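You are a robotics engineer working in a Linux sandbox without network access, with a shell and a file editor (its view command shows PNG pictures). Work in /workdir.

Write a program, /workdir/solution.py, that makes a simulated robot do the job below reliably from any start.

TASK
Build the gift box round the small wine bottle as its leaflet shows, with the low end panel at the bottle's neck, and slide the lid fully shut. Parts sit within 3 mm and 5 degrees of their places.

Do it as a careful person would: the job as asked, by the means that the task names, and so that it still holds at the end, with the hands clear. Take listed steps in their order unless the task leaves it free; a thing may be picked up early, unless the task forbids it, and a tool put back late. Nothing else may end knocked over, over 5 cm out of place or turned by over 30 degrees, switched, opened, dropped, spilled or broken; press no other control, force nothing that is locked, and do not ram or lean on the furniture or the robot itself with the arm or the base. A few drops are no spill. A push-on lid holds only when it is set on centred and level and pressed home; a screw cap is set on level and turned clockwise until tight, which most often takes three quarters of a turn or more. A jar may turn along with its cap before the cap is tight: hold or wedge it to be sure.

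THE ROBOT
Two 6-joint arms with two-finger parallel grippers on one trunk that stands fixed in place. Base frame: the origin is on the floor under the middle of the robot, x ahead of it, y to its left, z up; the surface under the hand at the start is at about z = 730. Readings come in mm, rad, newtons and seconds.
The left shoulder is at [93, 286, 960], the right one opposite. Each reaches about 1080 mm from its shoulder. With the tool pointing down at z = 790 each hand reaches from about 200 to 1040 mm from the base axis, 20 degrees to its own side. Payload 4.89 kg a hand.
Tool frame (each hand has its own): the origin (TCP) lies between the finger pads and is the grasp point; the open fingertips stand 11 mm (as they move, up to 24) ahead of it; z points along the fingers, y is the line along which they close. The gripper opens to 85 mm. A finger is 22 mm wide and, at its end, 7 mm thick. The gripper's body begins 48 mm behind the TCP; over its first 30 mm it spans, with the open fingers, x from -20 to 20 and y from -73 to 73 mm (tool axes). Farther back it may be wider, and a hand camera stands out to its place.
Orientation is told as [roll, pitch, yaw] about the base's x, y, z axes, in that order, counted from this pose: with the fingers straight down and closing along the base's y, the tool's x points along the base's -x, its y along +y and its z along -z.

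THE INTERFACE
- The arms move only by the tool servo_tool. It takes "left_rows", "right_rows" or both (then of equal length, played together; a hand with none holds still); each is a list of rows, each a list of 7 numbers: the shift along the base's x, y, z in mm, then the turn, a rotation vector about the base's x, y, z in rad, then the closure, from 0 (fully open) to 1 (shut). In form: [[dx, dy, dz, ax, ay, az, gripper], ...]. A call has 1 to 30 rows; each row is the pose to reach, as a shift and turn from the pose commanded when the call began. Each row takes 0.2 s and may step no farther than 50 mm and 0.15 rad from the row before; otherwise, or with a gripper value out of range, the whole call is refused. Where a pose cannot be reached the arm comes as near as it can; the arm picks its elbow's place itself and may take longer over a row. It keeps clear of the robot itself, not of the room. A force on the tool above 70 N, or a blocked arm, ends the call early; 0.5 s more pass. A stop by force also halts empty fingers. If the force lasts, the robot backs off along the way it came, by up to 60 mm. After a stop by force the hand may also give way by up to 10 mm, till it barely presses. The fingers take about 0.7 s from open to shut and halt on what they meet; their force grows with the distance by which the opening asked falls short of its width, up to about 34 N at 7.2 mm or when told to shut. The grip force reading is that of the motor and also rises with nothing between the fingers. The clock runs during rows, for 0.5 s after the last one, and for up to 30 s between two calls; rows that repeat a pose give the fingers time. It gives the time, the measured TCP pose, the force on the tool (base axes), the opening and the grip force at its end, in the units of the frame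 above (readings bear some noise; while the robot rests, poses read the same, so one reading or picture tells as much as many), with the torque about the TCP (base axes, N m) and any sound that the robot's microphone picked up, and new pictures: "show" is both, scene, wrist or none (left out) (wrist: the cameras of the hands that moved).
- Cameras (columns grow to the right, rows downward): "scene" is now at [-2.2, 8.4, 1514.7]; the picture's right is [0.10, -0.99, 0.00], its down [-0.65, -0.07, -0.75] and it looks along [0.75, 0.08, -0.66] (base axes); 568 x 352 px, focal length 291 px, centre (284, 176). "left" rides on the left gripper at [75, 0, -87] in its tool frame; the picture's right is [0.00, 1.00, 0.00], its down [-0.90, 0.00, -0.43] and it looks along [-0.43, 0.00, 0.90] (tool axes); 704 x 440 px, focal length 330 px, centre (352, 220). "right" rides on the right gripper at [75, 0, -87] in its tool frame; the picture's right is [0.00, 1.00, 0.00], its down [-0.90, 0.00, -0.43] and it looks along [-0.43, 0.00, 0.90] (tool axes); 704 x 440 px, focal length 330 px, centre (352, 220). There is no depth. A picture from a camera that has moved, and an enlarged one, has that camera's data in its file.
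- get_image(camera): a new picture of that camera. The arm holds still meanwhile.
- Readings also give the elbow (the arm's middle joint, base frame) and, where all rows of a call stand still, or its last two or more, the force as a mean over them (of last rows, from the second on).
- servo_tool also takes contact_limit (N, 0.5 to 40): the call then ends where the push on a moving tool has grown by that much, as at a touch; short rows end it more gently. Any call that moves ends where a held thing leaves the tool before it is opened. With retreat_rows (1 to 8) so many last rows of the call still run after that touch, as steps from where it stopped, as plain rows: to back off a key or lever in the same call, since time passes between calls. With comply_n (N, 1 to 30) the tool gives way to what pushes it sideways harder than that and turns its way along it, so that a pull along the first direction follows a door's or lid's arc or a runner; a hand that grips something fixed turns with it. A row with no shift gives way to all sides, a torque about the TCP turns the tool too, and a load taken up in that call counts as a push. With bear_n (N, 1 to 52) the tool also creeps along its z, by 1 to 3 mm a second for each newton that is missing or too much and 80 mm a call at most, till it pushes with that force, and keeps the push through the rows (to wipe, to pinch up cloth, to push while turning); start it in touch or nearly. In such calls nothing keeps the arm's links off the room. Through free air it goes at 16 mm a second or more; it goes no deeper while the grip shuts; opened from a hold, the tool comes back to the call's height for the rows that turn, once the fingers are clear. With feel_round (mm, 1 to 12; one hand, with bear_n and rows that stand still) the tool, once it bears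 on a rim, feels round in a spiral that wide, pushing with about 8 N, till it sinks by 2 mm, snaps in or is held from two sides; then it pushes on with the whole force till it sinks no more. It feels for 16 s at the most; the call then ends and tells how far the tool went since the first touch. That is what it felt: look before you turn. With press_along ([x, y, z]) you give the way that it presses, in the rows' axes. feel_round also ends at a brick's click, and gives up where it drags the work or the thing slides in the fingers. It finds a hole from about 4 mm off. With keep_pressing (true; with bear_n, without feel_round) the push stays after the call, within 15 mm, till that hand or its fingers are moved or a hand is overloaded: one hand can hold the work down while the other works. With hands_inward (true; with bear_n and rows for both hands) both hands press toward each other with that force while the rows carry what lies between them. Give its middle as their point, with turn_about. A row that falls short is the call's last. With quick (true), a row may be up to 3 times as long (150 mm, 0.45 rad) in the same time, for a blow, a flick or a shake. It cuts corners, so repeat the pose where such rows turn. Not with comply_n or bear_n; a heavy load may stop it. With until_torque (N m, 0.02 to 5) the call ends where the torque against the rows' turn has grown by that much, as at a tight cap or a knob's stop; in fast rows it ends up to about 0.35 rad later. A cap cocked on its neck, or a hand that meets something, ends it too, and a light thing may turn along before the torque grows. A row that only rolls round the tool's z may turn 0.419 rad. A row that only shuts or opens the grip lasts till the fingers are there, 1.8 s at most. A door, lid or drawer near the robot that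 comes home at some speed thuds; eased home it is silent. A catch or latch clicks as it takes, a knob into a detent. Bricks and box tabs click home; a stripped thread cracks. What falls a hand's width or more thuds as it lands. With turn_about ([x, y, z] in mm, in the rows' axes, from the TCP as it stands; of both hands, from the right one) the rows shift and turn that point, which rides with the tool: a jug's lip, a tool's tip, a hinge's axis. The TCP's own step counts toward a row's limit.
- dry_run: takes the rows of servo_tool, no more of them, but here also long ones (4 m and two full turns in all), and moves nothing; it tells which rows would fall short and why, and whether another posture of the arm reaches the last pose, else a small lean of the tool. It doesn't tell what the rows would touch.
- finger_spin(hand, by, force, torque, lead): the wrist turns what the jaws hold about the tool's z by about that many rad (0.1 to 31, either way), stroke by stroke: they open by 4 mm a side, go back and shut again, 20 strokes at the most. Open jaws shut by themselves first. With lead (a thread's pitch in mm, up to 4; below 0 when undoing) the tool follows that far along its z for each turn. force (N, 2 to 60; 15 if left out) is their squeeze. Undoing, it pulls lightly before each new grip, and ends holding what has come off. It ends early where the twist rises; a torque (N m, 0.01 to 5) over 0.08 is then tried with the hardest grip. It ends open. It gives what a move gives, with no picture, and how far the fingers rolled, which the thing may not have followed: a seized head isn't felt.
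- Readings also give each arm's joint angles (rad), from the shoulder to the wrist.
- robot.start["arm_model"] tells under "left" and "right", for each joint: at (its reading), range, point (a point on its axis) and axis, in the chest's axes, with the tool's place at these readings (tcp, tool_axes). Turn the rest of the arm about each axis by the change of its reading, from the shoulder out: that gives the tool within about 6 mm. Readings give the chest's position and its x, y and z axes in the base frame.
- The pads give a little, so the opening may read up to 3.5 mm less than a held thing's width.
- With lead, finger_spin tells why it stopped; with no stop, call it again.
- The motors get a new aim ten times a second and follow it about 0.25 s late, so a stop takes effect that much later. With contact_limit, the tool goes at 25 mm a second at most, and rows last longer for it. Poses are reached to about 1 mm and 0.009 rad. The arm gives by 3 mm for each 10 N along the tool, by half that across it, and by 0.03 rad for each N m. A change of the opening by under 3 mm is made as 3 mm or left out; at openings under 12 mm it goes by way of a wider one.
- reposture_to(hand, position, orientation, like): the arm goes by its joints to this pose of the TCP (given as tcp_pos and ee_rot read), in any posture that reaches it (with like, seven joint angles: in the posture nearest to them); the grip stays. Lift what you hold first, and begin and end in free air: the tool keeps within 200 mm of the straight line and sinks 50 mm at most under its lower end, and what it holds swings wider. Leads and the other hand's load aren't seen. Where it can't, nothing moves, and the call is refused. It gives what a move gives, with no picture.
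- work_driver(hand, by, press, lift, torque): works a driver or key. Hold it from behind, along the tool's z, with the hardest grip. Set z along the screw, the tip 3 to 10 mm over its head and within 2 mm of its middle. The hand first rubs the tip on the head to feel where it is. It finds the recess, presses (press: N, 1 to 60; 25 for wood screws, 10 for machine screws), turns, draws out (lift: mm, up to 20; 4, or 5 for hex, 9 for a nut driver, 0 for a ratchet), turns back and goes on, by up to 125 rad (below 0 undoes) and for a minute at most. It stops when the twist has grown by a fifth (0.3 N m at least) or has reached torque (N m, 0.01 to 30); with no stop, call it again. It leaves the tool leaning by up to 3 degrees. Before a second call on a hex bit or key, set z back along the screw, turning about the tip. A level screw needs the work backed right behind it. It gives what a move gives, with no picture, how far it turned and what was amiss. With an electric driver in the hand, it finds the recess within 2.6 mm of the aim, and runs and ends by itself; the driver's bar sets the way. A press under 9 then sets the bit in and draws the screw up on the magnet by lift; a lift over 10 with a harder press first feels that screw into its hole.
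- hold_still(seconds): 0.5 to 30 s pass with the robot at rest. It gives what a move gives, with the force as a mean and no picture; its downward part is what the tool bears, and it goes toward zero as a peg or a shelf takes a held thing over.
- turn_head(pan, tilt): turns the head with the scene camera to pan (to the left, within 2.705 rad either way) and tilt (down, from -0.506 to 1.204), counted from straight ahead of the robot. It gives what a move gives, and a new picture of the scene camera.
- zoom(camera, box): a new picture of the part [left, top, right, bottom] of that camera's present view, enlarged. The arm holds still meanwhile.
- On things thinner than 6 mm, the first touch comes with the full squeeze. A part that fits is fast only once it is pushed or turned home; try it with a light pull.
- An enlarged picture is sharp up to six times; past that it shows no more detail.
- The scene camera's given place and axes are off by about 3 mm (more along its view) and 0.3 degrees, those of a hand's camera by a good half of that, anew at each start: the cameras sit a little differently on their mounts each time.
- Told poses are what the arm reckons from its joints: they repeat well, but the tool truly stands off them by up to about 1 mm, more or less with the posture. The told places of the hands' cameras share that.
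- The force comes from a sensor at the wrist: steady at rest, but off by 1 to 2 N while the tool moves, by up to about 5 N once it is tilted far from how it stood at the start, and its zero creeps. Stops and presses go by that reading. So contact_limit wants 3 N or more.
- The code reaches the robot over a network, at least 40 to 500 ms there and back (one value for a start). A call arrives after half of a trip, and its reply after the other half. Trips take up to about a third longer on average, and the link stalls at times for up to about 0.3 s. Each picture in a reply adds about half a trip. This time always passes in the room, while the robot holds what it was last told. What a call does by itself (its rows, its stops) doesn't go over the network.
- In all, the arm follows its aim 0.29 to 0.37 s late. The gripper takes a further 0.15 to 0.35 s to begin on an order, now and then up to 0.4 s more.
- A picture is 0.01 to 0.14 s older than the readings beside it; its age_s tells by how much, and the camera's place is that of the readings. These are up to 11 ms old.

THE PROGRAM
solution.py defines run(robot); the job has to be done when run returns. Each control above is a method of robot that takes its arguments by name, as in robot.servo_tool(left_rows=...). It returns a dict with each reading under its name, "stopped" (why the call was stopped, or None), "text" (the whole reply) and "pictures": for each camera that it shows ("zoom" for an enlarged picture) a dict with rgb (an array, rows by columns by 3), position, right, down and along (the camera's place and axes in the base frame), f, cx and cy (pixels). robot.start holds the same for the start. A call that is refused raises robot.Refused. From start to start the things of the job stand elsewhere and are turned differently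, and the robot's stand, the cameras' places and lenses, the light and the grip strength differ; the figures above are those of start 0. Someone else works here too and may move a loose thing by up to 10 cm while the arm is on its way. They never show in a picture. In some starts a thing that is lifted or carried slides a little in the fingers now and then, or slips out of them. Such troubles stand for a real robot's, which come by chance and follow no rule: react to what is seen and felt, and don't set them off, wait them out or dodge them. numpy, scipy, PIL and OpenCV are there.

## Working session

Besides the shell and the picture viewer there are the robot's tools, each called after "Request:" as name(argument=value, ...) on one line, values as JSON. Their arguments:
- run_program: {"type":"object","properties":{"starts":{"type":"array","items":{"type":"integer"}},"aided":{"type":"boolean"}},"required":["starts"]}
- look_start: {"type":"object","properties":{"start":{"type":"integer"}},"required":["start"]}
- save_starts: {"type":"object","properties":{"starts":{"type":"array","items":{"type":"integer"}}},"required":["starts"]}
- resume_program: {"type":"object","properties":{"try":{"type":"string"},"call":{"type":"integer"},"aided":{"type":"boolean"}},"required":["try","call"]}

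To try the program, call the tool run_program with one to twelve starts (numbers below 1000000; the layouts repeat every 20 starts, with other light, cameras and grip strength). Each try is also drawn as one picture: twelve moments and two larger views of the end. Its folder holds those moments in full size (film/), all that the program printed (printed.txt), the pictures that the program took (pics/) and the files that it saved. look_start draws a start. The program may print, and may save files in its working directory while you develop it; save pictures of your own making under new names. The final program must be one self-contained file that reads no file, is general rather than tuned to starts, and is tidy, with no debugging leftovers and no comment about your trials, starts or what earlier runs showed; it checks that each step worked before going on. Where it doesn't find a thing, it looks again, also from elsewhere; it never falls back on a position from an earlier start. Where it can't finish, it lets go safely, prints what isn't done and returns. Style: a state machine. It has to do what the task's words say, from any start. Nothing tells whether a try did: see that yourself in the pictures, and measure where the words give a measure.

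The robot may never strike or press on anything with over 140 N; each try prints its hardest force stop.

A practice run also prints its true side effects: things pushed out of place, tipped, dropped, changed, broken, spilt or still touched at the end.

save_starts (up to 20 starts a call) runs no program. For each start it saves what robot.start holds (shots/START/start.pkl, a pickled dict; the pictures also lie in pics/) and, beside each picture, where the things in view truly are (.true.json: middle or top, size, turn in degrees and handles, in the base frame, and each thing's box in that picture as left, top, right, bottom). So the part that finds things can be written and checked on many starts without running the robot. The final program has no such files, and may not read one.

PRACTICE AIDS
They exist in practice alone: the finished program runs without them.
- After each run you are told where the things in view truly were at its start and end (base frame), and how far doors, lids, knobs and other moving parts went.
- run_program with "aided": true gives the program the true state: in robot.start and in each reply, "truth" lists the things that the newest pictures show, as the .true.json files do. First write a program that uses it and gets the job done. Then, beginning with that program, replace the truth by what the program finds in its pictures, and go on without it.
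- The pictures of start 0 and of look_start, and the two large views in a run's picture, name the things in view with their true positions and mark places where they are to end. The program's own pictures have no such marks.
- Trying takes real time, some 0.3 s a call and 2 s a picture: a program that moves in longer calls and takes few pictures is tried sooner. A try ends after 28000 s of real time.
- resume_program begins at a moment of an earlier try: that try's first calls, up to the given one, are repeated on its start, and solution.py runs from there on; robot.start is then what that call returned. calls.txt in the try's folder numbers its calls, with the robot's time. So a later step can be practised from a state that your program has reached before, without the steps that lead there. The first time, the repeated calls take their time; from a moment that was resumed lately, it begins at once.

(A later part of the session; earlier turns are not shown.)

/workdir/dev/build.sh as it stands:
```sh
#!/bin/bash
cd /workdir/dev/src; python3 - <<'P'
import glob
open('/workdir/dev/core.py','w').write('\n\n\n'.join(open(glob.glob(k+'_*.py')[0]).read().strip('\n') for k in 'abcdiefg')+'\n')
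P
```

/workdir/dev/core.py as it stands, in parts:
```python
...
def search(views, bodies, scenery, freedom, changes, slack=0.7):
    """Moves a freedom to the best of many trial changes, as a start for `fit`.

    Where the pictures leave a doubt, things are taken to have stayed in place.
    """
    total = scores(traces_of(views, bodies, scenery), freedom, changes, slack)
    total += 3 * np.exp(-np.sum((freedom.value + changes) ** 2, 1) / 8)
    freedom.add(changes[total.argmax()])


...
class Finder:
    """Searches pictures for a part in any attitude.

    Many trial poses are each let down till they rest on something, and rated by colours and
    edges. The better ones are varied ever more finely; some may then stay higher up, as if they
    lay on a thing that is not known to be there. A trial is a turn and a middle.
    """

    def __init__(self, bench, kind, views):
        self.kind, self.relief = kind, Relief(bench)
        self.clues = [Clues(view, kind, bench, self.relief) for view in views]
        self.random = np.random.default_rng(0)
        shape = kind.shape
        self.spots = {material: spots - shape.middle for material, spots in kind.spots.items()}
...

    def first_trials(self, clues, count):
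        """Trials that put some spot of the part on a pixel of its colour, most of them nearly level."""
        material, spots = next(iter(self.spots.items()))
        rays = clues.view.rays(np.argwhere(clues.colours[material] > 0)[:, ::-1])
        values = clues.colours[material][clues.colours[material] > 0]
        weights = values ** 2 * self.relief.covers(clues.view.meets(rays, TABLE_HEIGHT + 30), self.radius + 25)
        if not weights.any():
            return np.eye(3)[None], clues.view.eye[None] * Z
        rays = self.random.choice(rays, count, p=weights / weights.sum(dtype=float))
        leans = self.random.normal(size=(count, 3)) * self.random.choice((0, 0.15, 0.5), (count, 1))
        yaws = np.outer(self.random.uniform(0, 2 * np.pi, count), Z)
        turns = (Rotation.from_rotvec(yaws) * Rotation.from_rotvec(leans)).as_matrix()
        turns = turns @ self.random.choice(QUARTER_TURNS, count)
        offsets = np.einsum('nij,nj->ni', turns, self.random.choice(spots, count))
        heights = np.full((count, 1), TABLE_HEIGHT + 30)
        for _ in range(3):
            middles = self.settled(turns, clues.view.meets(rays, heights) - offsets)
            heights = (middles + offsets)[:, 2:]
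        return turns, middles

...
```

```bash
cd /workdir/dev; sed -i 's/the best of many trial changes/the best of many changes/' src/c_vision.py
sed -i 's/Many trial poses are each/Many guessed poses are each/; s/A trial is a turn and a middle/A guess is a turn and a middle/; s/first_trials/first_guesses/g; s/"""Trials that put/"""Guesses that put/' src/i_finder.py
bash build.sh; grep -n -i trial core.py; awk 'length>120' core.py; cd ..; cp dev/core.py solution.py; python3 -c "import solution; print(solution.run)"; rm -rf __pycache__; md5sum solution.py; cp solution.py dev/final_041.py; ls runs | sed 's/.*start//' | sort -n | uniq | tr '\n' ' '
```

```text
<function run at 0x7fb638f76020>
0e81e996b859693ecb33513ff26e253c  solution.py
0 1 2 5 7 13 15 20 21 23 24 26 28 29 30 32 35 38 40 41 42 43 44 45 46 47 49 51 54 56 100 101 102 103 104 105 106 107 110 111 112 113 114 115 116 118 120 121 122 123 124 125 126 127 128 129 130 131 132 133 134 135 136 137 138 139 142 145 147 150 2000 2001 2003 2005 2007 2008 2011 2014 2016 2019 7000 7001 7003 7004 7006 7008 7009 7011 31417 40001 40002 40003 40005 40007 40009 40012 40013 40014 40015 40016 40019 500018 860010 999987 
```

```bash
cd /workdir; cat dev/src/e_bench.py
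```

```text
# ---------------------------------------------------------------------------- what stands on the table

SEEN = 0.5
HINTED, DOUBTFUL, FOUND = 40, 70, 100


def find_kit(view):
    """The kit's rough pose, from the teal of its board as seen from above; None if it isn't seen."""
    cell, half = 5.0, 100
    xs, ys = np.arange(-200, 1800, cell), np.arange(-1200, 1200, cell)
    ground = np.stack([*np.meshgrid(xs, ys), np.full((len(ys), len(xs)), TABLE_HEIGHT + BOARD_TOP - TABLE_TOP)], -1)
    teal = view.read(likeness(view.image, 'teal'), ground).astype(np.float32)
    offsets = np.stack(np.meshgrid(*[np.arange(-half, half + 1) * cell] * 2), -1)

    def covered(group, margin=0):
        return (np.abs(offsets[:, :, None] - group[:, 3, :2]) < group[:, 4, :2] + margin).all(-1).any(-1)

    laid_out = np.concatenate([FLOOR.solids, RACKS.solids])
    bare = covered(BOARD.solids) & ~covered(laid_out)
    pattern = (2.0 * bare - covered(BOARD.solids, 50)).astype(np.float32)
    best = (0.45 * bare.sum(), None)
    for yaw in np.arange(-180, 180, 2.0):
        turned = cv2.warpAffine(pattern, cv2.getRotationMatrix2D((half, half), -yaw, 1), pattern.shape)
        _, score, _, (i, j) = cv2.minMaxLoc(cv2.matchTemplate(teal, turned, cv2.TM_CCORR))
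        if score > best[0]:
            best = (score, level(xs[i + half], ys[j + half], TABLE_HEIGHT - TABLE_TOP, yaw))
    return best[1]


class Bench:
    """The believed poses of the kit's fixtures and parts, and the ways to measure them."""

    def __init__(self, kit):
        self.board, self.racks, self.floor = Body(BOARD, kit), Body(RACKS, kit), Body(FLOOR, kit)
        self.parts = [Part(kind, kit @ home) for kind, home in RACKED]
        self.missing = [Part(BOTTLE, kit @ frame((80, -390, BOARD_TOP))), Part(FOOT_CRADLE, kit @ frame((0, 300, 0)))]
        self.doubted, self.shaken = [], False

    @property
    def bodies(self):
        return [self.board, self.racks, self.floor, *self.parts]

    @property
    def box(self):
        return [self.floor] + [part for part in self.parts if part.step is not None]

    def obstacles(self, *without):
        group = [body.solids for body in self.bodies if body not in without]
        group += [placed_boxes(level(*part.middle[:2], TABLE_HEIGHT), boxes((-130, 130, -130, 130, 0, 210)))
                  for part in self.missing if part.kind is BOTTLE]
        return np.concatenate(group + [placed_boxes(self.board.pose, TABLE_AND_LEAFLETS)])

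    def seat(self, step, short=0.0):
        """The pose of a step's part in the box, or `short` mm before it gets there."""
        return shifted(self.floor.pose @ STEPS[step][1], short * self.way_out(step))

    def way_out(self, step):
        return self.floor.pose[:3, :3] @ STEPS[step][0].way_out

    def shortfall(self, part, step):
        """How far a part still is from its seat, along its way in."""
        return (part.middle - placed(self.seat(step), part.shape.middle)) @ self.way_out(step)

    def is_engaged(self, part, step):
        """Whether a part sits in the box on the way to its seat."""
        short, lean = self.shortfall(part, step), 12 if part.kind.joint == 'socket' else 5
        return short < part.kind.entries[0] - 2 and is_near(part.pose, self.seat(step, short), 4, lean)

    def place_box(self, x, y, yaw):
        self.floor.pose = level(x, y, self.board.pose[2, 3], yaw)
        for part in self.box[1:]:
            part.pose = self.seat(part.step)

    def next_step(self):
        return min(set(range(len(STEPS) + 1)) - {part.step for part in self.parts})

    def lose(self, part):
        """Notes that a part is no longer where it was believed to be, and may have hit the box."""
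        self.parts.remove(part)
        self.missing.append(part)
        self.shaken = True

    def ground(self, points):
        """The height of the table, board, rack or floor under each point."""
        heights = np.full(len(points), self.board.pose[2, 3] + TABLE_TOP)
        for box in np.concatenate([self.board.solids, self.racks.solids, self.floor.solids]):
            over = (np.abs((points - box[3]) @ box[:2].T) < box[4, :2]).all(1)
            heights[over] = np.maximum(heights[over], box[3, 2] + box[4, 2])
        return heights

    def showing(self, material):
        """The boxes of the known things that show a material; any wood may look like walnut in the shade."""
        group = [part.solids for part in self.parts if material in (*part.kind.spots, 'walnut')]
        group += [self.floor.solids, self.racks.solids[PINE_RACKS]] if material == 'pine' else []
        return np.concatenate(group + [placed_boxes(self.board.pose, TABLE_AND_LEAFLETS[1:])])

    def support(self, views, *bodies):
        """The share of the bodies' visible edges that the pictures confirm."""
        values = confirmations(views, bodies, self.bodies)
        return np.count_nonzero(values) / max(20, len(values))

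    def measure_kit(self, views, reach, camera_spread=None):
        """Fits the whole kit as it was laid out, and with it the cameras' common error."""
        kit = Freedom(self.bodies, (20, 20, 0, 0, 0, 3), self.board.pose)
        features = [self.board, self.racks, self.floor, *(p for p in self.parts if p.kind is LID)]
        span, turn = (-reach, reach, reach / 8), (-reach / 8, reach / 8, reach / 32)
        search(views[:1], features, self.bodies, kit, grid(span, span, 0, 0, 0, turn), reach / 12)
        fit(views[:1], features, self.bodies, [kit], (4, 3))
        if camera_spread:
            camera = Freedom(views, camera_spread)
            fit(views, [self.floor], self.bodies, [kit, camera], (14, 10, 7, 5, 3))
            fit(views, features, self.bodies, [kit, camera], (3, 2, 2))
            return camera.motion
        return None

    def measure_head(self, views, kit):
        """The error of the head's camera, given the kit's pose."""
        change = kit @ inverse(self.board.pose)
        for body in self.bodies:
            body.pose = change @ body.pose
        camera = Freedom(views, (3, 3, 5, 0.3, 0.3, 0.3))
        span = (-0.9, 0.9, 0.06)
        search(views, self.bodies, self.bodies, camera, grid(0, 0, 0, span, span, 0), 1.5)
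        fit(views, self.bodies, self.bodies, [camera], (5, 4, 3, 2, 2))
        return camera.motion

    def tell_apart(self, views, part):
        """Turns a part to one of its lookalikes, if the pictures confirm that one better."""
        poses = [part.pose @ level(0, 0, 0, yaw) for yaw in (0, *part.kind.lookalikes)]
        merits = []
        for part.pose in poses:
            merits.append(self.support(views, part) + 0.04 * (not merits))
        part.pose = poses[np.argmax(merits)]

    def measure_loose(self, views, part, reach=10.0):
        """Fits a part that lies or stands near where it is believed to be; gives its support."""
        spread = (8, 8, 0.3, 0.7, 0.7, 8)
        freedom = Freedom([part], spread, level(*part.middle))
        for share in (1, 0.3):
            span, turn = (-reach * share, reach * share, reach * share / 8), (-9 * share, 9 * share, 1.5 * share)
            search(views, [part], self.bodies, freedom, grid(span, span, 0, 0, 0, turn), reach * share / 10)
        fit(views, [part], self.bodies, [freedom], (4, 3, 2, 2))
        self.tell_apart(views, part)
        return max(self.support(views, part), self.support(views[:1], part) - 0.15)

    def box_fitting(self, views):
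        """The bodies by which the box is fitted, and the freedoms: its own and those of the farther cameras."""
        cameras = [Freedom([view], (1.0, 1.0, 1.0, 0.03, 0.03, 0.05)) for view in views[1:]]
        features = [body for body in self.box if body.shape is not BOTTLE.shape]
        return features, [Freedom(self.box, (4, 4, 0.5, 0.1, 0.1, 2), self.floor.pose), *cameras]

    def measure_box(self, views):
        """Fits the floor, which lies loose on the board, with all that is built on it.

        The cameras disagree a little. The first is the one that counts; the others are shifted to suit it.
        """
        self.place_box(*self.floor.pose[:2, 3], heading(self.floor.pose[:3, 0]))
        features, freedoms = self.box_fitting(views)
        for reach, step in ((24, 2), (4, 0.5)):
            span, turn = (-reach, reach, step), (-reach / 4, reach / 4, step / 2)
            search(views, features, self.bodies, freedoms[0], grid(span, span, 0, 0, 0, turn), step / 2)
        fit(views, features, self.bodies, freedoms, (6, 4, 3, 2))
        if self.support(views[:1], *features) < 0.8:
            together = Freedom([*self.box, *views[1:]], (4, 4, 0, 0, 0, 0), self.floor.pose)
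            search(views[:1], features, self.bodies, together, grid((-6, 6, 0.3), (-6, 6, 0.3), 0, 0, 0, 0), 0.3)
            fit(views, features, self.bodies, self.box_fitting(views)[1], (6, 4, 3, 2))
        return self.support(views, *features)

    def find_box(self, views):
        """Searches far and wide for a box that has been moved; if none is seen, it is left where it was."""
        last = np.append(self.floor.pose[:2, 3], heading(self.floor.pose[:3, 0]))
        for change in sorted(grid((-120, 120, 40), (-120, 120, 40), (-12, 12, 12)), key=np.linalg.norm):
            self.place_box(*(last + change))
            if self.measure_box(views) > 0.7:
                return
        self.place_box(*last)

    def measure_held(self, views, arm):
        """Fits a held part, which can slide and turn between the pads; gives its support.

        The last fit takes in the box, so that the cameras' errors drop out between the two.
        """
        part, expected, pads = arm.load, arm.load.pose, arm.pose @ frame(10 * Z)
        spread, finds = (8, 0.7, 8, part.kind.sag, 12, 0.7), []
        lengthwise = np.append(pads[:3, :3].T @ expected[:3, 2] * (1, 0, 1), (0, 0, 0))
        slides = [slide * lengthwise for slide in (-24, 24)]
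        for start in [np.zeros(6), *slides, *((0, 0, 0, 0, pivot, 0) for pivot in (20, -20, 40, -40))]:
            part.pose = expected
            slip = Freedom([part], spread, pads)
            slip.add(start)
            for reach in (14, 5, 2):
                span = (-reach, reach, reach / 8)
                search(views, [part], self.bodies, slip, grid(span, 0, span, 0, span, 0), reach / 10)
            fit(views, [part], self.bodies, [slip], (4, 3, 2, 2))
            finds.append((self.support(views, part) - np.linalg.norm(start) / 400, part.pose))
            if finds[0][0] > 0.8:
                break
        part.pose = max(finds, key=lambda find: find[0])[1]
        if is_near(expected, part.pose, 2.2, 1.5) and part.kind is not BOTTLE:
            part.pose, spread = expected, (0.35, 0.5, 0.35, part.kind.sag, 0.3, 0.4)
        features, freedoms = self.box_fitting(views)
        fit(views, [part, *features], self.bodies, [Freedom([part], spread, pads), *freedoms], (4, 3, 2, 2))
        arm.carry(part)
        return self.support(views, part)

    def measure_fetched(self, views, arm):
        """Fits a held part that may lie flipped against what was believed, now that more of it shows."""
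        part, believed = arm.load, arm.load.pose
        finds = [(self.measure_held(views, arm) + 0.08, part.pose)]
        for flip in part.kind.flips if finds[0][0] < 0.8 else ():
            part.pose = believed @ flip
            finds.append((self.measure_held(views, arm), part.pose))
        part.pose = max(finds, key=lambda find: find[0])[1]
        arm.carry(part)

    def measure_freely(self, views, part, spread):
        """Fits a part that may have shifted and tilted any way, by about `spread` mm and degrees."""
        freedom = Freedom([part], [spread] * 6, level(*part.middle))
        span = (-2 * spread, 2 * spread, spread / 4)
        for ranges in ((span, span, span, 0, 0, 0), (0, 0, 0, span, span, span)):
            search(views, [part], self.bodies, freedom, grid(*ranges), max(0.7, spread / 4))
        fit(views, [part], self.bodies, [freedom], (6, 4, 3, 2, 2))
        return self.support(views, part)

    def measure_seated(self, views, part):
        """Fits a part that has been let go at its seat; gives its support."""
        along, up, lean = part.kind.play
        pivot = level(*part.pose[:3, 3], heading(self.floor.pose[:3, 0]))
        freedom = Freedom([part], (0.4, along, up, lean, lean, 1), pivot)
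        tilts = (-3 * lean, 3 * lean, lean / 6)
        for ranges in ((0, (-3 * along, 3 * along, 0.6), (-up, 3 * up, 0.6), 0, 0, 0), (0, 0, 0, tilts, tilts, 0)):
            search(views, [part], self.bodies, freedom, grid(*ranges))
        fit(views, [part], self.bodies, [freedom], (4, 3, 2, 2))
        if self.is_newest(part):
            self.tell_apart(views, part)
        return self.support(views, part)

    def is_in_sight(self, views, part):
        return sum(map(len, traces_of(views, [part], self.bodies))) > 50

    def is_newest(self, part):
        return part.step == max(built.step for built in self.box[1:])

    def seating(self, views, part):
        """Where the pictures show a built part, with their support, and whether that is at its seat.

        The newest part is judged more strictly, since it is easily put right.
        """
        seat, middle = part.pose, part.middle
        distance, angle = (2.2, 3) if self.is_newest(part) else (3.0, 4)
        confirmed = self.measure_seated(views, part)
        found, sits = part.pose, np.linalg.norm(part.middle - middle) < distance and apart(seat, part.pose)[1] < angle
        part.pose = seat
        return found, confirmed, sits and confirmed > SEEN

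    def rebalance(self, view):
        """A picture with much of the wall in it comes out bluish; the grey of the table tells by how much."""
        strip = grid((-230, 150, 10), (470, 570, 10), 0) + (TABLE_TOP + 1) * Z
        points = placed(self.board.pose, np.concatenate([strip, strip * (1, -1, 1)]))
        points = points[view.shows(points, np.concatenate([body.solids for body in self.bodies]))]
        if len(points) > 100:
            colour = np.median(view.sample(view.project(points)[None])[0], 0)
            view.image *= np.clip(TABLE_TINT * colour[1] / colour, (1, 1, 0.88), (1.12, 1, 1))

    def locate(self, views, lost):
        """Searches pictures of one place for a lost part; gives the evidence for the best find, and the find.

        Each confirmed mark on an edge counts for it, each other one against it, and so do the
        colours. It may have stayed where it was or fallen into its rack or seat, and is unlikely
        to be upside down. It can't be where another part is, unless it is a plate that has knocked
        a small one away.
        """
        for view in views:
            self.rebalance(view)
        finder = Finder(self, lost.kind, views)
        firm = [part for part in self.parts if lost.material != 'pine' or part.kind.joint != 'socket']
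        others = np.concatenate([part.solids for part in firm])

        def weighed(pose):
            part = Part(lost.kind, pose)
            self.measure_freely(views, part, 4.0)
            evidence = np.sum(confirmations(views, [part], self.bodies) - 0.4) + 25 * finder.colour_merit(part.pose)
            evidence += 10 * min(0, part.pose[:3, 2] @ lost.pose[:3, 2])
            return evidence if clearance(part.solids, others) > -6 else -np.inf, part

        homes = [self.board.pose @ home for kind, home in RACKED if kind is lost.kind]
        homes += [self.floor.pose @ seat for kind, seat in STEPS if kind is lost.kind]
        homes = [home for home in homes if all(apart(home, part.pose)[0] > 12 for part in self.parts)]
        finds = sorted(map(weighed, [lost.pose, *homes, *finder.best_poses(5)]), key=lambda find: -find[0])
        finds += [weighed(part.pose @ flip) for _, part in finds[:2] for flip in lost.kind.flips]
        evidence, part = max(finds, key=lambda find: find[0])
        part.pose = finder.levelled(part.pose)
        return evidence, part
```

Request:
run_program(starts=[60000,60003,60004,60006,60007,60008,60010,60011,60013,60016,60017,60018])

```text
start 60000: the program ran to its end; ended at 714 s after 379 calls; force stops 0; side effects: none; picture: runs/041_start60000/film.png
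truly, at the start (base frame, mm): grooved walnut corner post middle [705.0, -95.0, 790.0], turned 0.0 degrees; grooved walnut corner post middle [705.0, -145.0, 790.0], turned -90.0 degrees; grooved walnut corner post middle [705.0, -195.0, 790.0], turned -90.0 degrees; grooved walnut corner post middle [705.0, -245.0, 790.0], turned -180.0 degrees; railed side panel middle [836.0, 420.0, 785.0], turned -90.0 degrees; railed side panel middle [891.0, 420.0, 785.0], turned -90.0 degrees; tall end panel middle [775.0, 356.0, 785.0], turned -90.0 degrees; low end panel middle [775.0, 484.0, 779.0], turned -90.0 degrees; bottle neck cradle middle [720.0, 356.0, 766.0], turned -90.0 degrees; bottle foot cradle middle [952.0, 361.0, 756.0], turned 122.0 degrees; small wine bottle middle [927.0, -319.0, 840.0], turned -20.0 degrees; small sliding lid middle [815.0, -166.0, 769.0], turned -90.0 degrees; teal kit board middle [820.0, 120.0, 748.0], turned -90.0 degrees; mortised gift box floor middle [835.0, 120.0, 749.0], turned -90.0 degrees
truly, at the end (base frame, mm): grooved walnut corner post middle [886.0, 228.0, 790.0], turned -180.0 degrees; grooved walnut corner post middle [887.0, 12.0, 790.0], turned 91.0 degrees; grooved walnut corner post middle [783.0, 228.0, 790.0], turned -90.0 degrees; grooved walnut corner post middle [783.0, 12.0, 790.0], turned 0.0 degrees; railed side panel middle [881.0, 121.0, 794.0], turned 90.0 degrees; railed side panel middle [788.0, 120.0, 794.0], turned -90.0 degrees; tall end panel middle [835.0, 228.0, 794.0], turned 0.0 degrees; low end panel middle [836.0, 12.0, 788.0], turned -180.0 degrees; bottle neck cradle middle [835.0, 48.0, 767.0], turned 0.0 degrees; small wine bottle middle [835.0, 119.0, 788.0], turned -180.0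 degrees; small sliding lid middle [835.0, 115.0, 831.0], turned -90.0 degrees
Setback: the corner post sticks 6 mm before its seat
The gift box is built and its lid is shut.

start 60003: the program ran to its end; ended at 732 s after 360 calls; force stops 0; side effects: none; picture: runs/041_start60003/film.png
truly, at the start (base frame, mm): grooved walnut corner post middle [605.0, -95.0, 790.0], turned 0.0 degrees; grooved walnut corner post middle [605.0, -145.0, 790.0], turned -90.0 degrees; grooved walnut corner post middle [605.0, -195.0, 790.0], turned -90.0 degrees; grooved walnut corner post middle [605.0, -245.0, 790.0], turned -180.0 degrees; railed side panel middle [736.0, 420.0, 785.0], turned -90.0 degrees; railed side panel middle [791.0, 420.0, 785.0], turned -90.0 degrees; tall end panel middle [675.0, 356.0, 785.0], turned -90.0 degrees; low end panel middle [675.0, 484.0, 779.0], turned -90.0 degrees; bottle neck cradle middle [620.0, 356.0, 766.0], turned -90.0 degrees; bottle foot cradle middle [568.0, 161.0, 756.0], turned -30.0 degrees; small wine bottle middle [804.0, -204.0, 840.0], turned -6.0 degrees; small sliding lid middle [715.0, -166.0, 769.0], turned -90.0 degrees; teal kit board middle [720.0, 120.0, 748.0], turned -90.0 degrees; mortised gift box floor middle [735.0, 120.0, 749.0], turned -90.0 degrees; gift box leaflet middle [989.0, 345.0, 863.0], turned -90.0 degrees
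truly, at the end (base frame, mm): grooved walnut corner post middle [787.0, 227.0, 790.0], turned -180.0 degrees; grooved walnut corner post middle [787.0, 11.0, 790.0], turned 90.0 degrees; grooved walnut corner post middle [683.0, 227.0, 790.0], turned -90.0 degrees; grooved walnut corner post middle [683.0, 11.0, 790.0], turned 0.0 degrees; railed side panel middle [782.0, 119.0, 794.0], turned 90.0 degrees; railed side panel middle [688.0, 119.0, 794.0], turned -90.0 degrees; tall end panel middle [735.0, 227.0, 794.0], turned 0.0 degrees; low end panel middle [735.0, 11.0, 788.0], turned 180.0 degrees; bottle neck cradle middle [735.0, 47.0, 767.0], turned 0.0 degrees; bottle foot cradle middle [735.0, 179.0, 762.0], turned 0.0 degrees; small wine bottle middle [735.0, 120.0, 788.0], turned 180.0 degrees; small sliding lid middle [736.0, 114.0, 831.0], turned -90.0 degrees
The gift box is built and its lid is shut.

start 60004: the program ran to its end; ended at 731 s after 395 calls; force stops 0; side effects: none; picture: runs/041_start60004/film.png
truly, at the start (base frame, mm): grooved walnut corner post middle [655.0, -195.0, 790.0], turned 0.0 degrees; grooved walnut corner post middle [655.0, -245.0, 790.0], turned -90.0 degrees; grooved walnut corner post middle [655.0, -295.0, 790.0], turned -90.0 degrees; grooved walnut corner post middle [655.0, -345.0, 790.0], turned -180.0 degrees; railed side panel middle [786.0, 320.0, 785.0], turned -90.0 degrees; railed side panel middle [841.0, 320.0, 785.0], turned -90.0 degrees; tall end panel middle [725.0, 256.0, 785.0], turned -90.0 degrees; low end panel middle [725.0, 384.0, 779.0], turned -90.0 degrees; bottle neck cradle middle [670.0, 256.0, 766.0], turned -90.0 degrees; bottle foot cradle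 middle [629.0, 113.0, 756.0], turned -58.0 degrees; small wine bottle middle [860.0, -361.0, 840.0], turned 89.0 degrees; small sliding lid middle [765.0, -266.0, 769.0], turned -90.0 degrees; teal kit board middle [770.0, 20.0, 748.0], turned -90.0 degrees; mortised gift box floor middle [785.0, 20.0, 749.0], turned -90.0 degrees
truly, at the end (base frame, mm): grooved walnut corner post middle [837.0, 128.0, 790.0], turned -180.0 degrees; grooved walnut corner post middle [837.0, -88.0, 790.0], turned 90.0 degrees; grooved walnut corner post middle [733.0, 128.0, 790.0], turned -90.0 degrees; grooved walnut corner post middle [733.0, -88.0, 790.0], turned 0.0 degrees; railed side panel middle [832.0, 21.0, 794.0], turned 90.0 degrees; railed side panel middle [738.0, 21.0, 794.0], turned -90.0 degrees; tall end panel middle [785.0, 128.0, 794.0], turned 0.0 degrees; low end panel middle [785.0, -88.0, 788.0], turned 180.0 degrees; bottle neck cradle middle [785.0, -52.0, 767.0], turned -180.0 degrees; small wine bottle middle [785.0, 21.0, 788.0], turned -4.0 degrees; small sliding lid middle [785.0, 15.0, 831.0], turned -90.0 degrees
Setback: the foot cradle lies too far askew in the fingers
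The gift box is built and its lid is shut.

start 60006: the program ran to its end; ended at 757 s after 419 calls; force stops 0; side effects: none; picture: runs/041_start60006/film.png
truly, at the start (base frame, mm): grooved walnut corner post middle [655.0, -295.0, 790.0], turned 0.0 degrees; grooved walnut corner post middle [655.0, -345.0, 790.0], turned -90.0 degrees; grooved walnut corner post middle [655.0, -395.0, 790.0], turned -90.0 degrees; grooved walnut corner post middle [655.0, -445.0, 790.0], turned -180.0 degrees; railed side panel middle [786.0, 220.0, 785.0], turned -90.0 degrees; railed side panel middle [841.0, 220.0, 785.0], turned -90.0 degrees; tall end panel middle [725.0, 156.0, 785.0], turned -90.0 degrees; low end panel middle [725.0, 284.0, 779.0], turned -90.0 degrees; bottle neck cradle middle [670.0, 156.0, 766.0], turned -90.0 degrees; bottle foot cradle middle [622.0, 377.0, 734.0], turned 19.0 degrees; small wine bottle middle [877.0, -497.0, 840.0], turned -54.0 degrees; small sliding lid middle [765.0, -366.0, 769.0], turned -90.0 degrees; teal kit board middle [770.0, -80.0, 748.0], turned -90.0 degrees; mortised gift box floor middle [785.0, -80.0, 749.0], turned -90.0 degrees
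truly, at the end (base frame, mm): grooved walnut corner post middle [836.0, 28.0, 790.0], turned -180.0 degrees; grooved walnut corner post middle [836.0, -188.0, 790.0], turned 90.0 degrees; grooved walnut corner post middle [732.0, 28.0, 790.0], turned -90.0 degrees; grooved walnut corner post middle [732.0, -188.0, 790.0], turned 0.0 degrees; railed side panel middle [831.0, -79.0, 794.0], turned 90.0 degrees; railed side panel middle [737.0, -80.0, 794.0], turned -90.0 degrees; tall end panel middle [784.0, 28.0, 794.0], turned 0.0 degrees; low end panel middle [784.0, -188.0, 788.0], turned -180.0 degrees; small wine bottle middle [784.0, -80.0, 788.0], turned 180.0 degrees; small sliding lid middle [785.0, -85.0, 831.0], turned -90.0 degrees
Setback: the corner post sticks 6 mm before its seat
Setback: the corner post sticks 6 mm before its seat
Setback: the corner post sticks 6 mm before its seat
Setback: the corner post sticks 6 mm before its seat
The gift box is built and its lid is shut.

start 60007: the program ran to its end; ended at 752 s after 395 calls; force stops 0; side effects: none; picture: runs/041_start60007/film.png
truly, at the start (base frame, mm): grooved walnut corner post middle [755.0, -145.0, 790.0], turned 0.0 degrees; grooved walnut corner post middle [755.0, -195.0, 790.0], turned -90.0 degrees; grooved walnut corner post middle [755.0, -245.0, 790.0], turned -90.0 degrees; grooved walnut corner post middle [755.0, -295.0, 790.0], turned -180.0 degrees; railed side panel middle [886.0, 370.0, 785.0], turned -90.0 degrees; railed side panel middle [941.0, 370.0, 785.0], turned -90.0 degrees; tall end panel middle [825.0, 306.0, 785.0], turned -90.0 degrees; low end panel middle [825.0, 434.0, 779.0], turned -90.0 degrees; bottle neck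 cradle middle [770.0, 306.0, 766.0], turned -90.0 degrees; small wine bottle middle [993.0, -322.0, 840.0], turned -164.0 degrees; small sliding lid middle [865.0, -216.0, 769.0], turned -90.0 degrees; teal kit board middle [870.0, 70.0, 748.0], turned -90.0 degrees; mortised gift box floor middle [885.0, 70.0, 749.0], turned -90.0 degrees
truly, at the end (base frame, mm): grooved walnut corner post middle [937.0, -38.0, 790.0], turned 90.0 degrees; grooved walnut corner post middle [937.0, 178.0, 790.0], turned 180.0 degrees; grooved walnut corner post middle [833.0, 178.0, 790.0], turned -90.0 degrees; grooved walnut corner post middle [833.0, -38.0, 790.0], turned 0.0 degrees; railed side panel middle [932.0, 71.0, 794.0], turned 90.0 degrees; railed side panel middle [838.0, 70.0, 794.0], turned -90.0 degrees; tall end panel middle [885.0, 178.0, 794.0], turned 0.0 degrees; low end panel middle [885.0, -38.0, 788.0], turned -180.0 degrees; small wine bottle middle [885.0, 71.0, 788.0], turned 180.0 degrees; small sliding lid middle [886.0, 64.0, 831.0], turned -90.0 degrees
Setback: the low end panel has slipped out of the fingers
Setback: the lid has caught and moved in the fingers
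The gift box is built and its lid is shut.

start 60008: the program ran to its end; ended at 721 s after 362 calls; force stops 0; side effects: none; picture: runs/041_start60008/film.png
truly, at the start (base frame, mm): grooved walnut corner post middle [655.0, -145.0, 790.0], turned 0.0 degrees; grooved walnut corner post middle [655.0, -195.0, 790.0], turned -90.0 degrees; grooved walnut corner post middle [655.0, -245.0, 790.0], turned -90.0 degrees; grooved walnut corner post middle [655.0, -295.0, 790.0], turned -180.0 degrees; railed side panel middle [786.0, 370.0, 785.0], turned -90.0 degrees; railed side panel middle [841.0, 370.0, 785.0], turned -90.0 degrees; tall end panel middle [725.0, 306.0, 785.0], turned -90.0 degrees; low end panel middle [725.0, 434.0, 779.0], turned -90.0 degrees; bottle neck cradle middle [670.0, 306.0, 766.0], turned -90.0 degrees; bottle foot cradle middle [621.0, 230.0, 756.0], turned -111.0 degrees; small wine bottle middle [878.0, -346.0, 840.0], turned -146.0 degrees; small sliding lid middle [765.0, -216.0, 769.0], turned -90.0 degrees; teal kit board middle [770.0, 70.0, 748.0], turned -90.0 degrees; mortised gift box floor middle [785.0, 70.0, 749.0], turned -90.0 degrees
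truly, at the end (base frame, mm): grooved walnut corner post middle [837.0, 178.0, 790.0], turned 180.0 degrees; grooved walnut corner post middle [837.0, -38.0, 790.0], turned 90.0 degrees; grooved walnut corner post middle [733.0, 178.0, 790.0], turned -91.0 degrees; grooved walnut corner post middle [733.0, -38.0, 790.0], turned 0.0 degrees; railed side panel middle [832.0, 71.0, 794.0], turned 90.0 degrees; railed side panel middle [738.0, 70.0, 794.0], turned -90.0 degrees; tall end panel middle [785.0, 178.0, 794.0], turned 0.0 degrees; low end panel middle [785.0, -38.0, 788.0], turned -180.0 degrees; bottle neck cradle middle [785.0, -1.0, 767.0], turned 0.0 degrees; bottle foot cradle middle [785.0, 130.0, 762.0], turned 180.0 degrees; small wine bottle middle [785.0, 70.0, 788.0], turned 180.0 degrees; small sliding lid middle [785.0, 65.0, 831.0], turned -90.0 degrees
Setback: the corner post sticks 6 mm before its seat
The gift box is built and its lid is shut.

start 60010: the program ran to its end; ended at 698 s after 353 calls; force stops 0; side effects: none; picture: runs/041_start60010/film.png
truly, at the start (base frame, mm): grooved walnut corner post middle [755.0, -195.0, 790.0], turned 0.0 degrees; grooved walnut corner post middle [755.0, -245.0, 790.0], turned -90.0 degrees; grooved walnut corner post middle [755.0, -295.0, 790.0], turned -90.0 degrees; grooved walnut corner post middle [755.0, -345.0, 790.0], turned -180.0 degrees; railed side panel middle [886.0, 320.0, 785.0], turned -90.0 degrees; railed side panel middle [941.0, 320.0, 785.0], turned -90.0 degrees; tall end panel middle [825.0, 256.0, 785.0], turned -90.0 degrees; low end panel middle [825.0, 384.0, 779.0], turned -90.0 degrees; bottle neck cradle middle [770.0,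 256.0, 766.0], turned -90.0 degrees; bottle foot cradle middle [736.0, 369.0, 756.0], turned 103.0 degrees; small wine bottle middle [980.0, -318.0, 840.0], turned -179.0 degrees; small sliding lid middle [865.0, -266.0, 769.0], turned -90.0 degrees; teal kit board middle [870.0, 20.0, 748.0], turned -90.0 degrees; mortised gift box floor middle [885.0, 20.0, 749.0], turned -90.0 degrees
truly, at the end (base frame, mm): grooved walnut corner post middle [937.0, -88.0, 790.0], turned 90.0 degrees; grooved walnut corner post middle [937.0, 128.0, 790.0], turned 180.0 degrees; grooved walnut corner post middle [833.0, 128.0, 790.0], turned -90.0 degrees; grooved walnut corner post middle [833.0, -88.0, 790.0], turned 0.0 degrees; railed side panel middle [932.0, 21.0, 794.0], turned 90.0 degrees; railed side panel middle [838.0, 21.0, 794.0], turned -90.0 degrees; tall end panel middle [885.0, 128.0, 794.0], turned 0.0 degrees; low end panel middle [885.0, -88.0, 788.0], turned -180.0 degrees; small wine bottle middle [885.0, 21.0, 788.0], turned 180.0 degrees; small sliding lid middle [885.0, 14.0, 831.0], turned -90.0 degrees
The gift box is built and its lid is shut.

start 60011: the program ran to its end; ended at 258 s after 126 calls; force stops 0; side effects: none; picture: runs/041_start60011/film.png
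truly, at the start (base frame, mm): grooved walnut corner post middle [555.0, -145.0, 790.0], turned 0.0 degrees; grooved walnut corner post middle [555.0, -195.0, 790.0], turned -90.0 degrees; grooved walnut corner post middle [555.0, -245.0, 790.0], turned -90.0 degrees; grooved walnut corner post middle [555.0, -295.0, 790.0], turned -180.0 degrees; railed side panel middle [686.0, 370.0, 785.0], turned -90.0 degrees; railed side panel middle [741.0, 370.0, 785.0], turned -90.0 degrees; tall end panel middle [625.0, 306.0, 785.0], turned -90.0 degrees; low end panel middle [625.0, 434.0, 779.0], turned -90.0 degrees; bottle neck cradle middle [570.0, 306.0, 766.0], turned -90.0 degrees; bottle foot cradle middle [570.0, 545.0, 734.0], turned 165.0 degrees; small wine bottle middle [770.0, -367.0, 840.0], turned -90.0 degrees; small sliding lid middle [665.0, -216.0, 769.0], turned -90.0 degrees; mortised gift box floor middle [685.0, 70.0, 749.0], turned -90.0 degrees; teal kit board middle [670.0, 70.0, 748.0], turned -90.0 degrees; ice pail leaflet middle [939.0, -155.0, 863.0], turned -90.0 degrees
truly, at the end (base frame, mm): grooved walnut corner post middle [555.0, -145.0, 790.0], turned 0.0 degrees; grooved walnut corner post middle [555.0, -195.0, 790.0], turned -90.0 degrees; grooved walnut corner post middle [555.0, -245.0, 790.0], turned -90.0 degrees; grooved walnut corner post middle [555.0, -295.0, 790.0], turned -180.0 degrees; railed side panel middle [686.0, 370.0, 785.0], turned -90.0 degrees; railed side panel middle [741.0, 370.0, 785.0], turned -90.0 degrees; tall end panel middle [625.0, 306.0, 785.0], turned -90.0 degrees; low end panel middle [625.0, 434.0, 779.0], turned -90.0 degrees; bottle neck cradle middle [570.0, 306.0, 766.0],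 turned -90.0 degrees; bottle foot cradle middle [570.0, 545.0, 734.0], turned 165.0 degrees; small wine bottle middle [770.0, -367.0, 840.0], turned -90.0 degrees; small sliding lid middle [665.0, -216.0, 769.0], turned -90.0 degrees
Setback: the kit is not to be seen
Setback: the kit is not to be seen
Setback: the kit is not to be seen
Setback: the kit is not to be seen
Setback: the kit is not to be seen
Setback: the kit is not to be seen
Setback: the kit is not to be seen
Setback: the kit is not to be seen
Setback: the kit is not to be seen
Setback: the kit is not to be seen
Setback: the kit is not to be seen
Setback: the kit is not to be seen
Setback: the kit is not to be seen
Setback: the kit is not to be seen
Setback: the kit is not to be seen
Setback: the kit is not to be seen
Setback: the kit is not to be seen
Setback: the kit is not to be seen
Setback: the kit is not to be seen
Setback: the kit is not to be seen
Setback: the kit is not to be seen
Not built in: corner post, corner post, corner post, corner post, foot cradle, neck cradle, bottle, side panel, side panel, tall end panel, low end panel, lid

start 60013: the program ran to its end; ended at 745 s after 349 calls; force stops 0; side effects: none; picture: runs/041_start60013/film.png
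truly, at the start (base frame, mm): grooved walnut corner post middle [555.0, -245.0, 790.0], turned 0.0 degrees; grooved walnut corner post middle [555.0, -295.0, 790.0], turned -90.0 degrees; grooved walnut corner post middle [555.0, -345.0, 790.0], turned -90.0 degrees; grooved walnut corner post middle [555.0, -395.0, 790.0], turned -180.0 degrees; railed side panel middle [686.0, 270.0, 785.0], turned -90.0 degrees; railed side panel middle [741.0, 270.0, 785.0], turned -90.0 degrees; tall end panel middle [625.0, 206.0, 785.0], turned -90.0 degrees; low end panel middle [625.0, 334.0, 779.0], turned -90.0 degrees; bottle neck cradle middle [570.0, 206.0, 766.0], turned -90.0 degrees; bottle foot cradle middle [532.0, 102.0, 756.0], turned 36.0 degrees; small wine bottle middle [776.0, -595.0, 756.0], turned 179.0 degrees; small sliding lid middle [665.0, -316.0, 769.0], turned -90.0 degrees; teal kit board middle [670.0, -30.0, 748.0], turned -90.0 degrees; mortised gift box floor middle [685.0, -30.0, 749.0], turned -90.0 degrees; ice pail leaflet middle [939.0, -255.0, 863.0], turned -90.0 degrees; gift box leaflet middle [939.0, 195.0, 863.0], turned -90.0 degrees
truly, at the end (base frame, mm): grooved walnut corner post middle [737.0, 79.0, 790.0], turned -180.0 degrees; grooved walnut corner post middle [737.0, -138.0, 790.0], turned 90.0 degrees; grooved walnut corner post middle [633.0, 78.0, 790.0], turned -90.0 degrees; grooved walnut corner post middle [633.0, -138.0, 790.0], turned 0.0 degrees; railed side panel middle [732.0, -29.0, 794.0], turned 90.0 degrees; railed side panel middle [638.0, -30.0, 794.0], turned -90.0 degrees; tall end panel middle [685.0, 78.0, 794.0], turned 0.0 degrees; low end panel middle [685.0, -138.0, 788.0], turned 0.0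 degrees; bottle neck cradle middle [684.0, -101.0, 767.0], turned 180.0 degrees; bottle foot cradle middle [685.0, 30.0, 762.0], turned 0.0 degrees; small wine bottle middle [685.0, -30.0, 788.0], turned -180.0 degrees; small sliding lid middle [685.0, -35.0, 831.0], turned -90.0 degrees
The gift box is built and its lid is shut.

start 60016: the program ran to its end; ended at 750 s after 358 calls; force stops 0; side effects: none; picture: runs/041_start60016/film.png
truly, at the start (base frame, mm): grooved walnut corner post middle [605.0, -295.0, 790.0], turned 0.0 degrees; grooved walnut corner post middle [605.0, -345.0, 790.0], turned -90.0 degrees; grooved walnut corner post middle [605.0, -395.0, 790.0], turned -90.0 degrees; grooved walnut corner post middle [605.0, -445.0, 790.0], turned -180.0 degrees; railed side panel middle [736.0, 220.0, 785.0], turned -90.0 degrees; railed side panel middle [791.0, 220.0, 785.0], turned -90.0 degrees; tall end panel middle [675.0, 156.0, 785.0], turned -90.0 degrees; low end panel middle [675.0, 284.0, 779.0], turned -90.0 degrees; bottle neck cradle middle [620.0, 156.0, 766.0], turned -90.0 degrees; bottle foot cradle middle [840.0, 68.0, 756.0], turned 86.0 degrees; small wine bottle middle [835.0, -459.0, 840.0], turned -132.0 degrees; small sliding lid middle [715.0, -366.0, 769.0], turned -90.0 degrees; teal kit board middle [720.0, -80.0, 748.0], turned -90.0 degrees; mortised gift box floor middle [735.0, -80.0, 749.0], turned -90.0 degrees; ice pail leaflet middle [989.0, -305.0, 863.0], turned -90.0 degrees
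truly, at the end (base frame, mm): grooved walnut corner post middle [787.0, 28.0, 790.0], turned 180.0 degrees; grooved walnut corner post middle [787.0, -188.0, 790.0], turned 90.0 degrees; grooved walnut corner post middle [683.0, 28.0, 790.0], turned -90.0 degrees; grooved walnut corner post middle [683.0, -188.0, 790.0], turned 0.0 degrees; railed side panel middle [782.0, -79.0, 794.0], turned 90.0 degrees; railed side panel middle [688.0, -79.0, 794.0], turned -90.0 degrees; tall end panel middle [735.0, 28.0, 794.0], turned 0.0 degrees; low end panel middle [735.0, -188.0, 788.0], turned -180.0 degrees; small wine bottle middle [735.0, -79.0, 788.0], turned -180.0 degrees; small sliding lid middle [735.0, -86.0, 831.0], turned -90.0 degrees
The gift box is built and its lid is shut.

start 60017: the program ran to its end; ended at 1029 s after 440 calls; force stops 0; side effects: none; picture: runs/041_start60017/film.png
truly, at the start (base frame, mm): grooved walnut corner post middle [655.0, -245.0, 790.0], turned 0.0 degrees; grooved walnut corner post middle [655.0, -295.0, 790.0], turned -90.0 degrees; grooved walnut corner post middle [655.0, -345.0, 790.0], turned -90.0 degrees; grooved walnut corner post middle [655.0, -395.0, 790.0], turned -180.0 degrees; railed side panel middle [786.0, 270.0, 785.0], turned -90.0 degrees; railed side panel middle [841.0, 270.0, 785.0], turned -90.0 degrees; tall end panel middle [725.0, 206.0, 785.0], turned -90.0 degrees; low end panel middle [725.0, 334.0, 779.0], turned -90.0 degrees; bottle neck cradle middle [670.0, 206.0, 766.0], turned -90.0 degrees; bottle foot cradle middle [658.0, 17.0, 756.0], turned -163.0 degrees; small wine bottle middle [852.0, -597.0, 756.0], turned -179.0 degrees; small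 sliding lid middle [765.0, -316.0, 769.0], turned -90.0 degrees; teal kit board middle [770.0, -30.0, 748.0], turned -90.0 degrees
truly, at the end (base frame, mm): grooved walnut corner post middle [838.0, 78.0, 790.0], turned 180.0 degrees; grooved walnut corner post middle [837.0, -138.0, 790.0], turned 90.0 degrees; grooved walnut corner post middle [733.0, 79.0, 790.0], turned -90.0 degrees; grooved walnut corner post middle [733.0, -138.0, 790.0], turned 0.0 degrees; railed side panel middle [832.0, -30.0, 794.0], turned 90.0 degrees; railed side panel middle [738.0, -29.0, 794.0], turned -90.0 degrees; tall end panel middle [785.0, 78.0, 794.0], turned 0.0 degrees; low end panel middle [785.0, -138.0, 788.0], turned -180.0 degrees; small wine bottle middle [785.0, -29.0, 788.0], turned 180.0 degrees; small sliding lid middle [786.0, -35.0, 831.0], turned -91.0 degrees
Setback: the corner post has slipped out of the fingers
Setback: the corner post sticks 6 mm before its seat
Setback: the neck cradle sticks 7 mm before its seat
Setback: the neck cradle sticks 8 mm before its seat
Setback: the neck cradle sticks 7 mm before its seat
Setback: the neck cradle sticks 7 mm before its seat
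The gift box is built and its lid is shut.

start 60018: the program ran to its end; ended at 810 s after 381 calls; force stops 0; side effects: none; picture: runs/041_start60018/film.png
truly, at the start (base frame, mm): grooved walnut corner post middle [655.0, -295.0, 790.0], turned 0.0 degrees; grooved walnut corner post middle [655.0, -345.0, 790.0], turned -90.0 degrees; grooved walnut corner post middle [655.0, -395.0, 790.0], turned -90.0 degrees; grooved walnut corner post middle [655.0, -445.0, 790.0], turned -180.0 degrees; railed side panel middle [786.0, 220.0, 785.0], turned -90.0 degrees; railed side panel middle [841.0, 220.0, 785.0], turned -90.0 degrees; tall end panel middle [725.0, 156.0, 785.0], turned -90.0 degrees; low end panel middle [725.0, 284.0, 779.0], turned -90.0 degrees; bottle neck cradle middle [670.0, 156.0, 766.0], turned -90.0 degrees; bottle foot cradle middle [594.0, 94.0, 734.0], turned 80.0 degrees; small wine bottle middle [823.0, -657.0, 756.0], turned 179.0 degrees; small sliding lid middle [765.0, -366.0, 769.0], turned -90.0 degrees; teal kit board middle [770.0, -80.0, 748.0], turned -90.0 degrees; mortised gift box floor middle [785.0, -80.0, 749.0], turned -90.0 degrees; gift box leaflet middle [1039.0, 145.0, 863.0], turned -90.0 degrees
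truly, at the end (base frame, mm): grooved walnut corner post middle [836.0, 28.0, 790.0], turned -180.0 degrees; grooved walnut corner post middle [837.0, -189.0, 790.0], turned 90.0 degrees; grooved walnut corner post middle [732.0, 27.0, 790.0], turned -90.0 degrees; grooved walnut corner post middle [733.0, -189.0, 790.0], turned 0.0 degrees; railed side panel middle [831.0, -80.0, 794.0], turned 90.0 degrees; railed side panel middle [738.0, -80.0, 794.0], turned -90.0 degrees; tall end panel middle [785.0, 28.0, 794.0], turned 0.0 degrees; low end panel middle [785.0, -189.0, 788.0], turned -180.0 degrees; small wine bottle middle [785.0, -81.0, 788.0], turned 180.0 degrees; small sliding lid middle [785.0, -86.0, 831.0], turned -90.0 degrees
Setback: the corner post sticks 6 mm before its seat
Setback: the corner post sticks 6 mm before its seat
The gift box is built and its lid is shut.
```

```bash
cd /workdir; ls runs/041_start60011 runs/041_start60011/pics | head -30
```

```text
runs/041_start60011:
calls.txt
film
film.png
pics
printed.txt
solution.py

runs/041_start60011/pics:
000_left.json
000_left.png
000_right.json
000_right.png
000_scene.json
000_scene.png
004_scene.json
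004_scene.png
005_scene.json
005_scene.png
006_scene.json
006_scene.png
007_scene.json
007_scene.png
010_scene.json
010_scene.png
011_scene.json
011_scene.png
012_scene.json
012_scene.png
013_scene.json
```

View /workdir/runs/041_start60011/film.png

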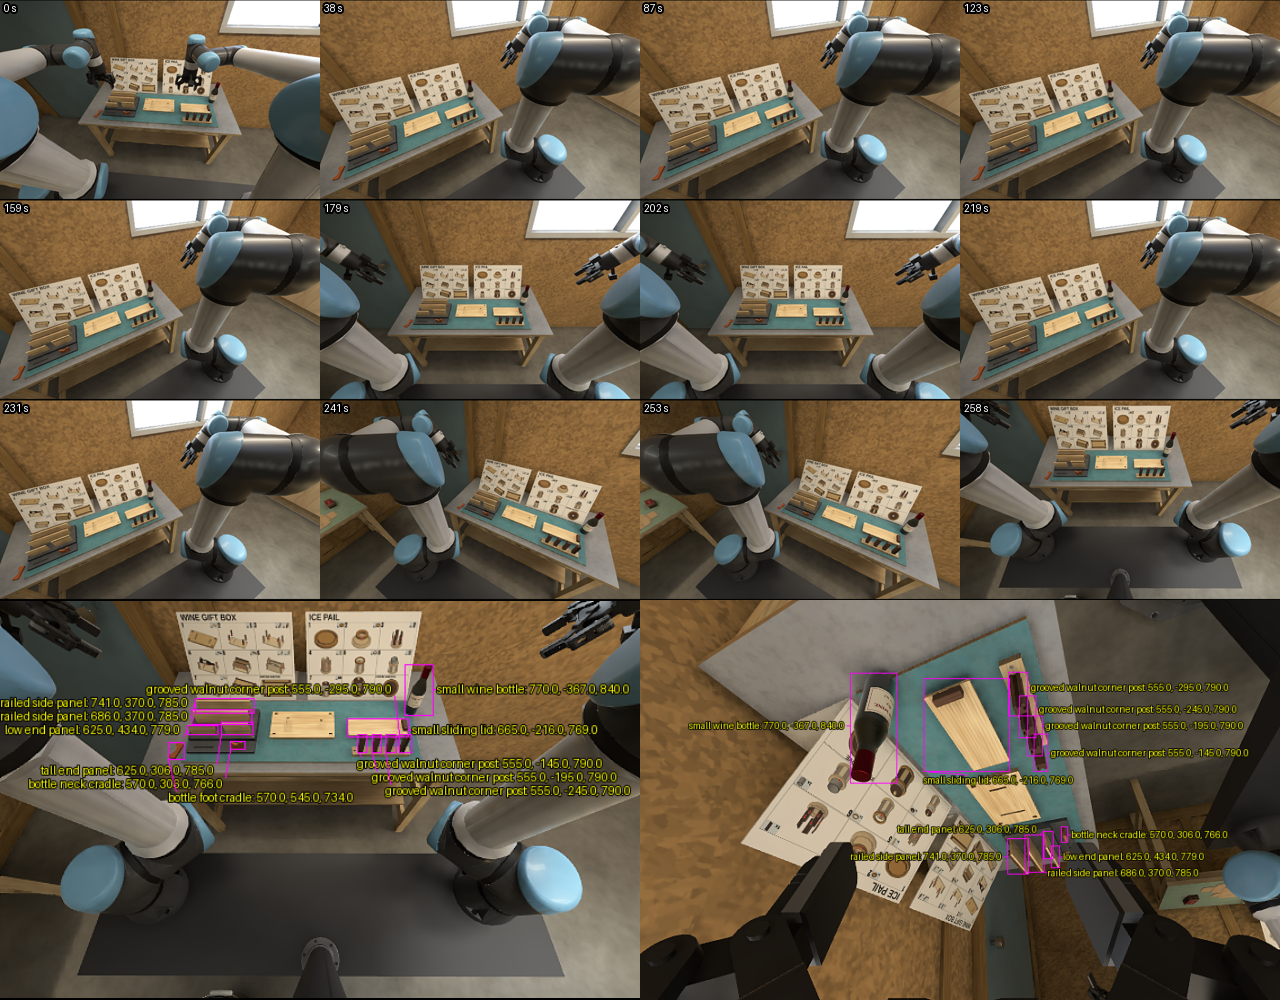

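View /workdir/runs/041_start60011/pics/004_scene.png

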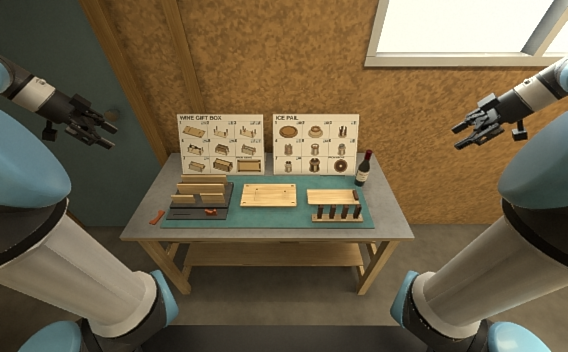

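```bash
cd /workdir; cat runs/041_start60011/pics/004_scene.json; echo; cat dev/ld.py; head -12 runs/041_start60011/calls.txt | cut -c1-160; ls shots | head -80 | tr '\n' ' '; ls runs/041_start60010/pics | head -12; du -sh runs; df -h . | tail -1
```

```text
{"position": [-3.1, -0.1, 1511.8], "right": [-0.001, -1.0, 0.0], "down": [-0.6827, 0.0007, -0.7307], "along": [0.7307, -0.0008, -0.6827], "f": 220.6, "cx": 284.0, "cy": 176.0, "age_s": 0.016}
"""labelled locate dumps"""
from replay import *
import re
from dd import get
L=layouts()
def items(pat='031'):
    out=[]
    for d in sorted(glob.glob('/workdir/runs/%s_*'%pat)):
        lay=L[int(d.split('start')[1])%20];lines=open(d+'/log.txt').read().split('\n');picks=[];kind=None
        for i,l in enumerate(lines):
            m=re.match(r'\s+plan (.*) (left|right) ',l)
            if m: kind=m.group(1)
            m=re.match(r'\s+(\d+) loose .* (\S+) at \[(.*?)\]',l)
            if m and float(m.group(2))>.6: picks.append((int(m.group(1)),kind,np.array(m.group(3).split(),float)))
        for f in sorted(glob.glob(d+'/m*_locate.pkl')):
            n=int(f.split('/m')[-1][:3]);vs,B,a=pickle.load(open(f,'rb'))
            known=[placed(p,KINDS[k].shape.middle) for k,p,s in B[3:] if k==a[0]]
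            lab=[p for k,kd,p in picks if k>n and kd==a[0] and not any(np.linalg.norm(p-q)<8 for q in known)][:1]
            if not lab: lab=[v[0] for k,v in lay.items() if a[0] in k and a[0] in('foot cradle','bottle') and 'neck' not in k and (a[0]!='bottle' or 'wine' in k)]
            out.append((f,n,a[0],len(vs),lab[0] if lab else None))
    return out
def inview(views,b,p): return sum(bool(v.shows(p[None],np.concatenate([x.solids for x in b.bodies]))[0]) for v in views)
1 4.1 s servo_tool
2 8.4 s servo_tool
3 9.9 s turn_head
4 12.0 s turn_head
5 14.5 s turn_head
6 16.6 s turn_head
7 18.7 s servo_tool
8 20.3 s servo_tool
9 21.9 s turn_head
10 24.1 s turn_head
11 26.6 s turn_head
12 28.8 s turn_head
0 1 10 11 12 13 14 15 16 17 18 19 2 3 4 5 6 7 8 9 000_left.json
000_left.png
000_right.json
000_right.png
000_scene.json
000_scene.png
004_scene.json
004_scene.png
005_zoom.json
005_zoom.png
006_zoom.json
006_zoom.png
15G	runs
/dev/vda        252G   18G   64G  22% /
```

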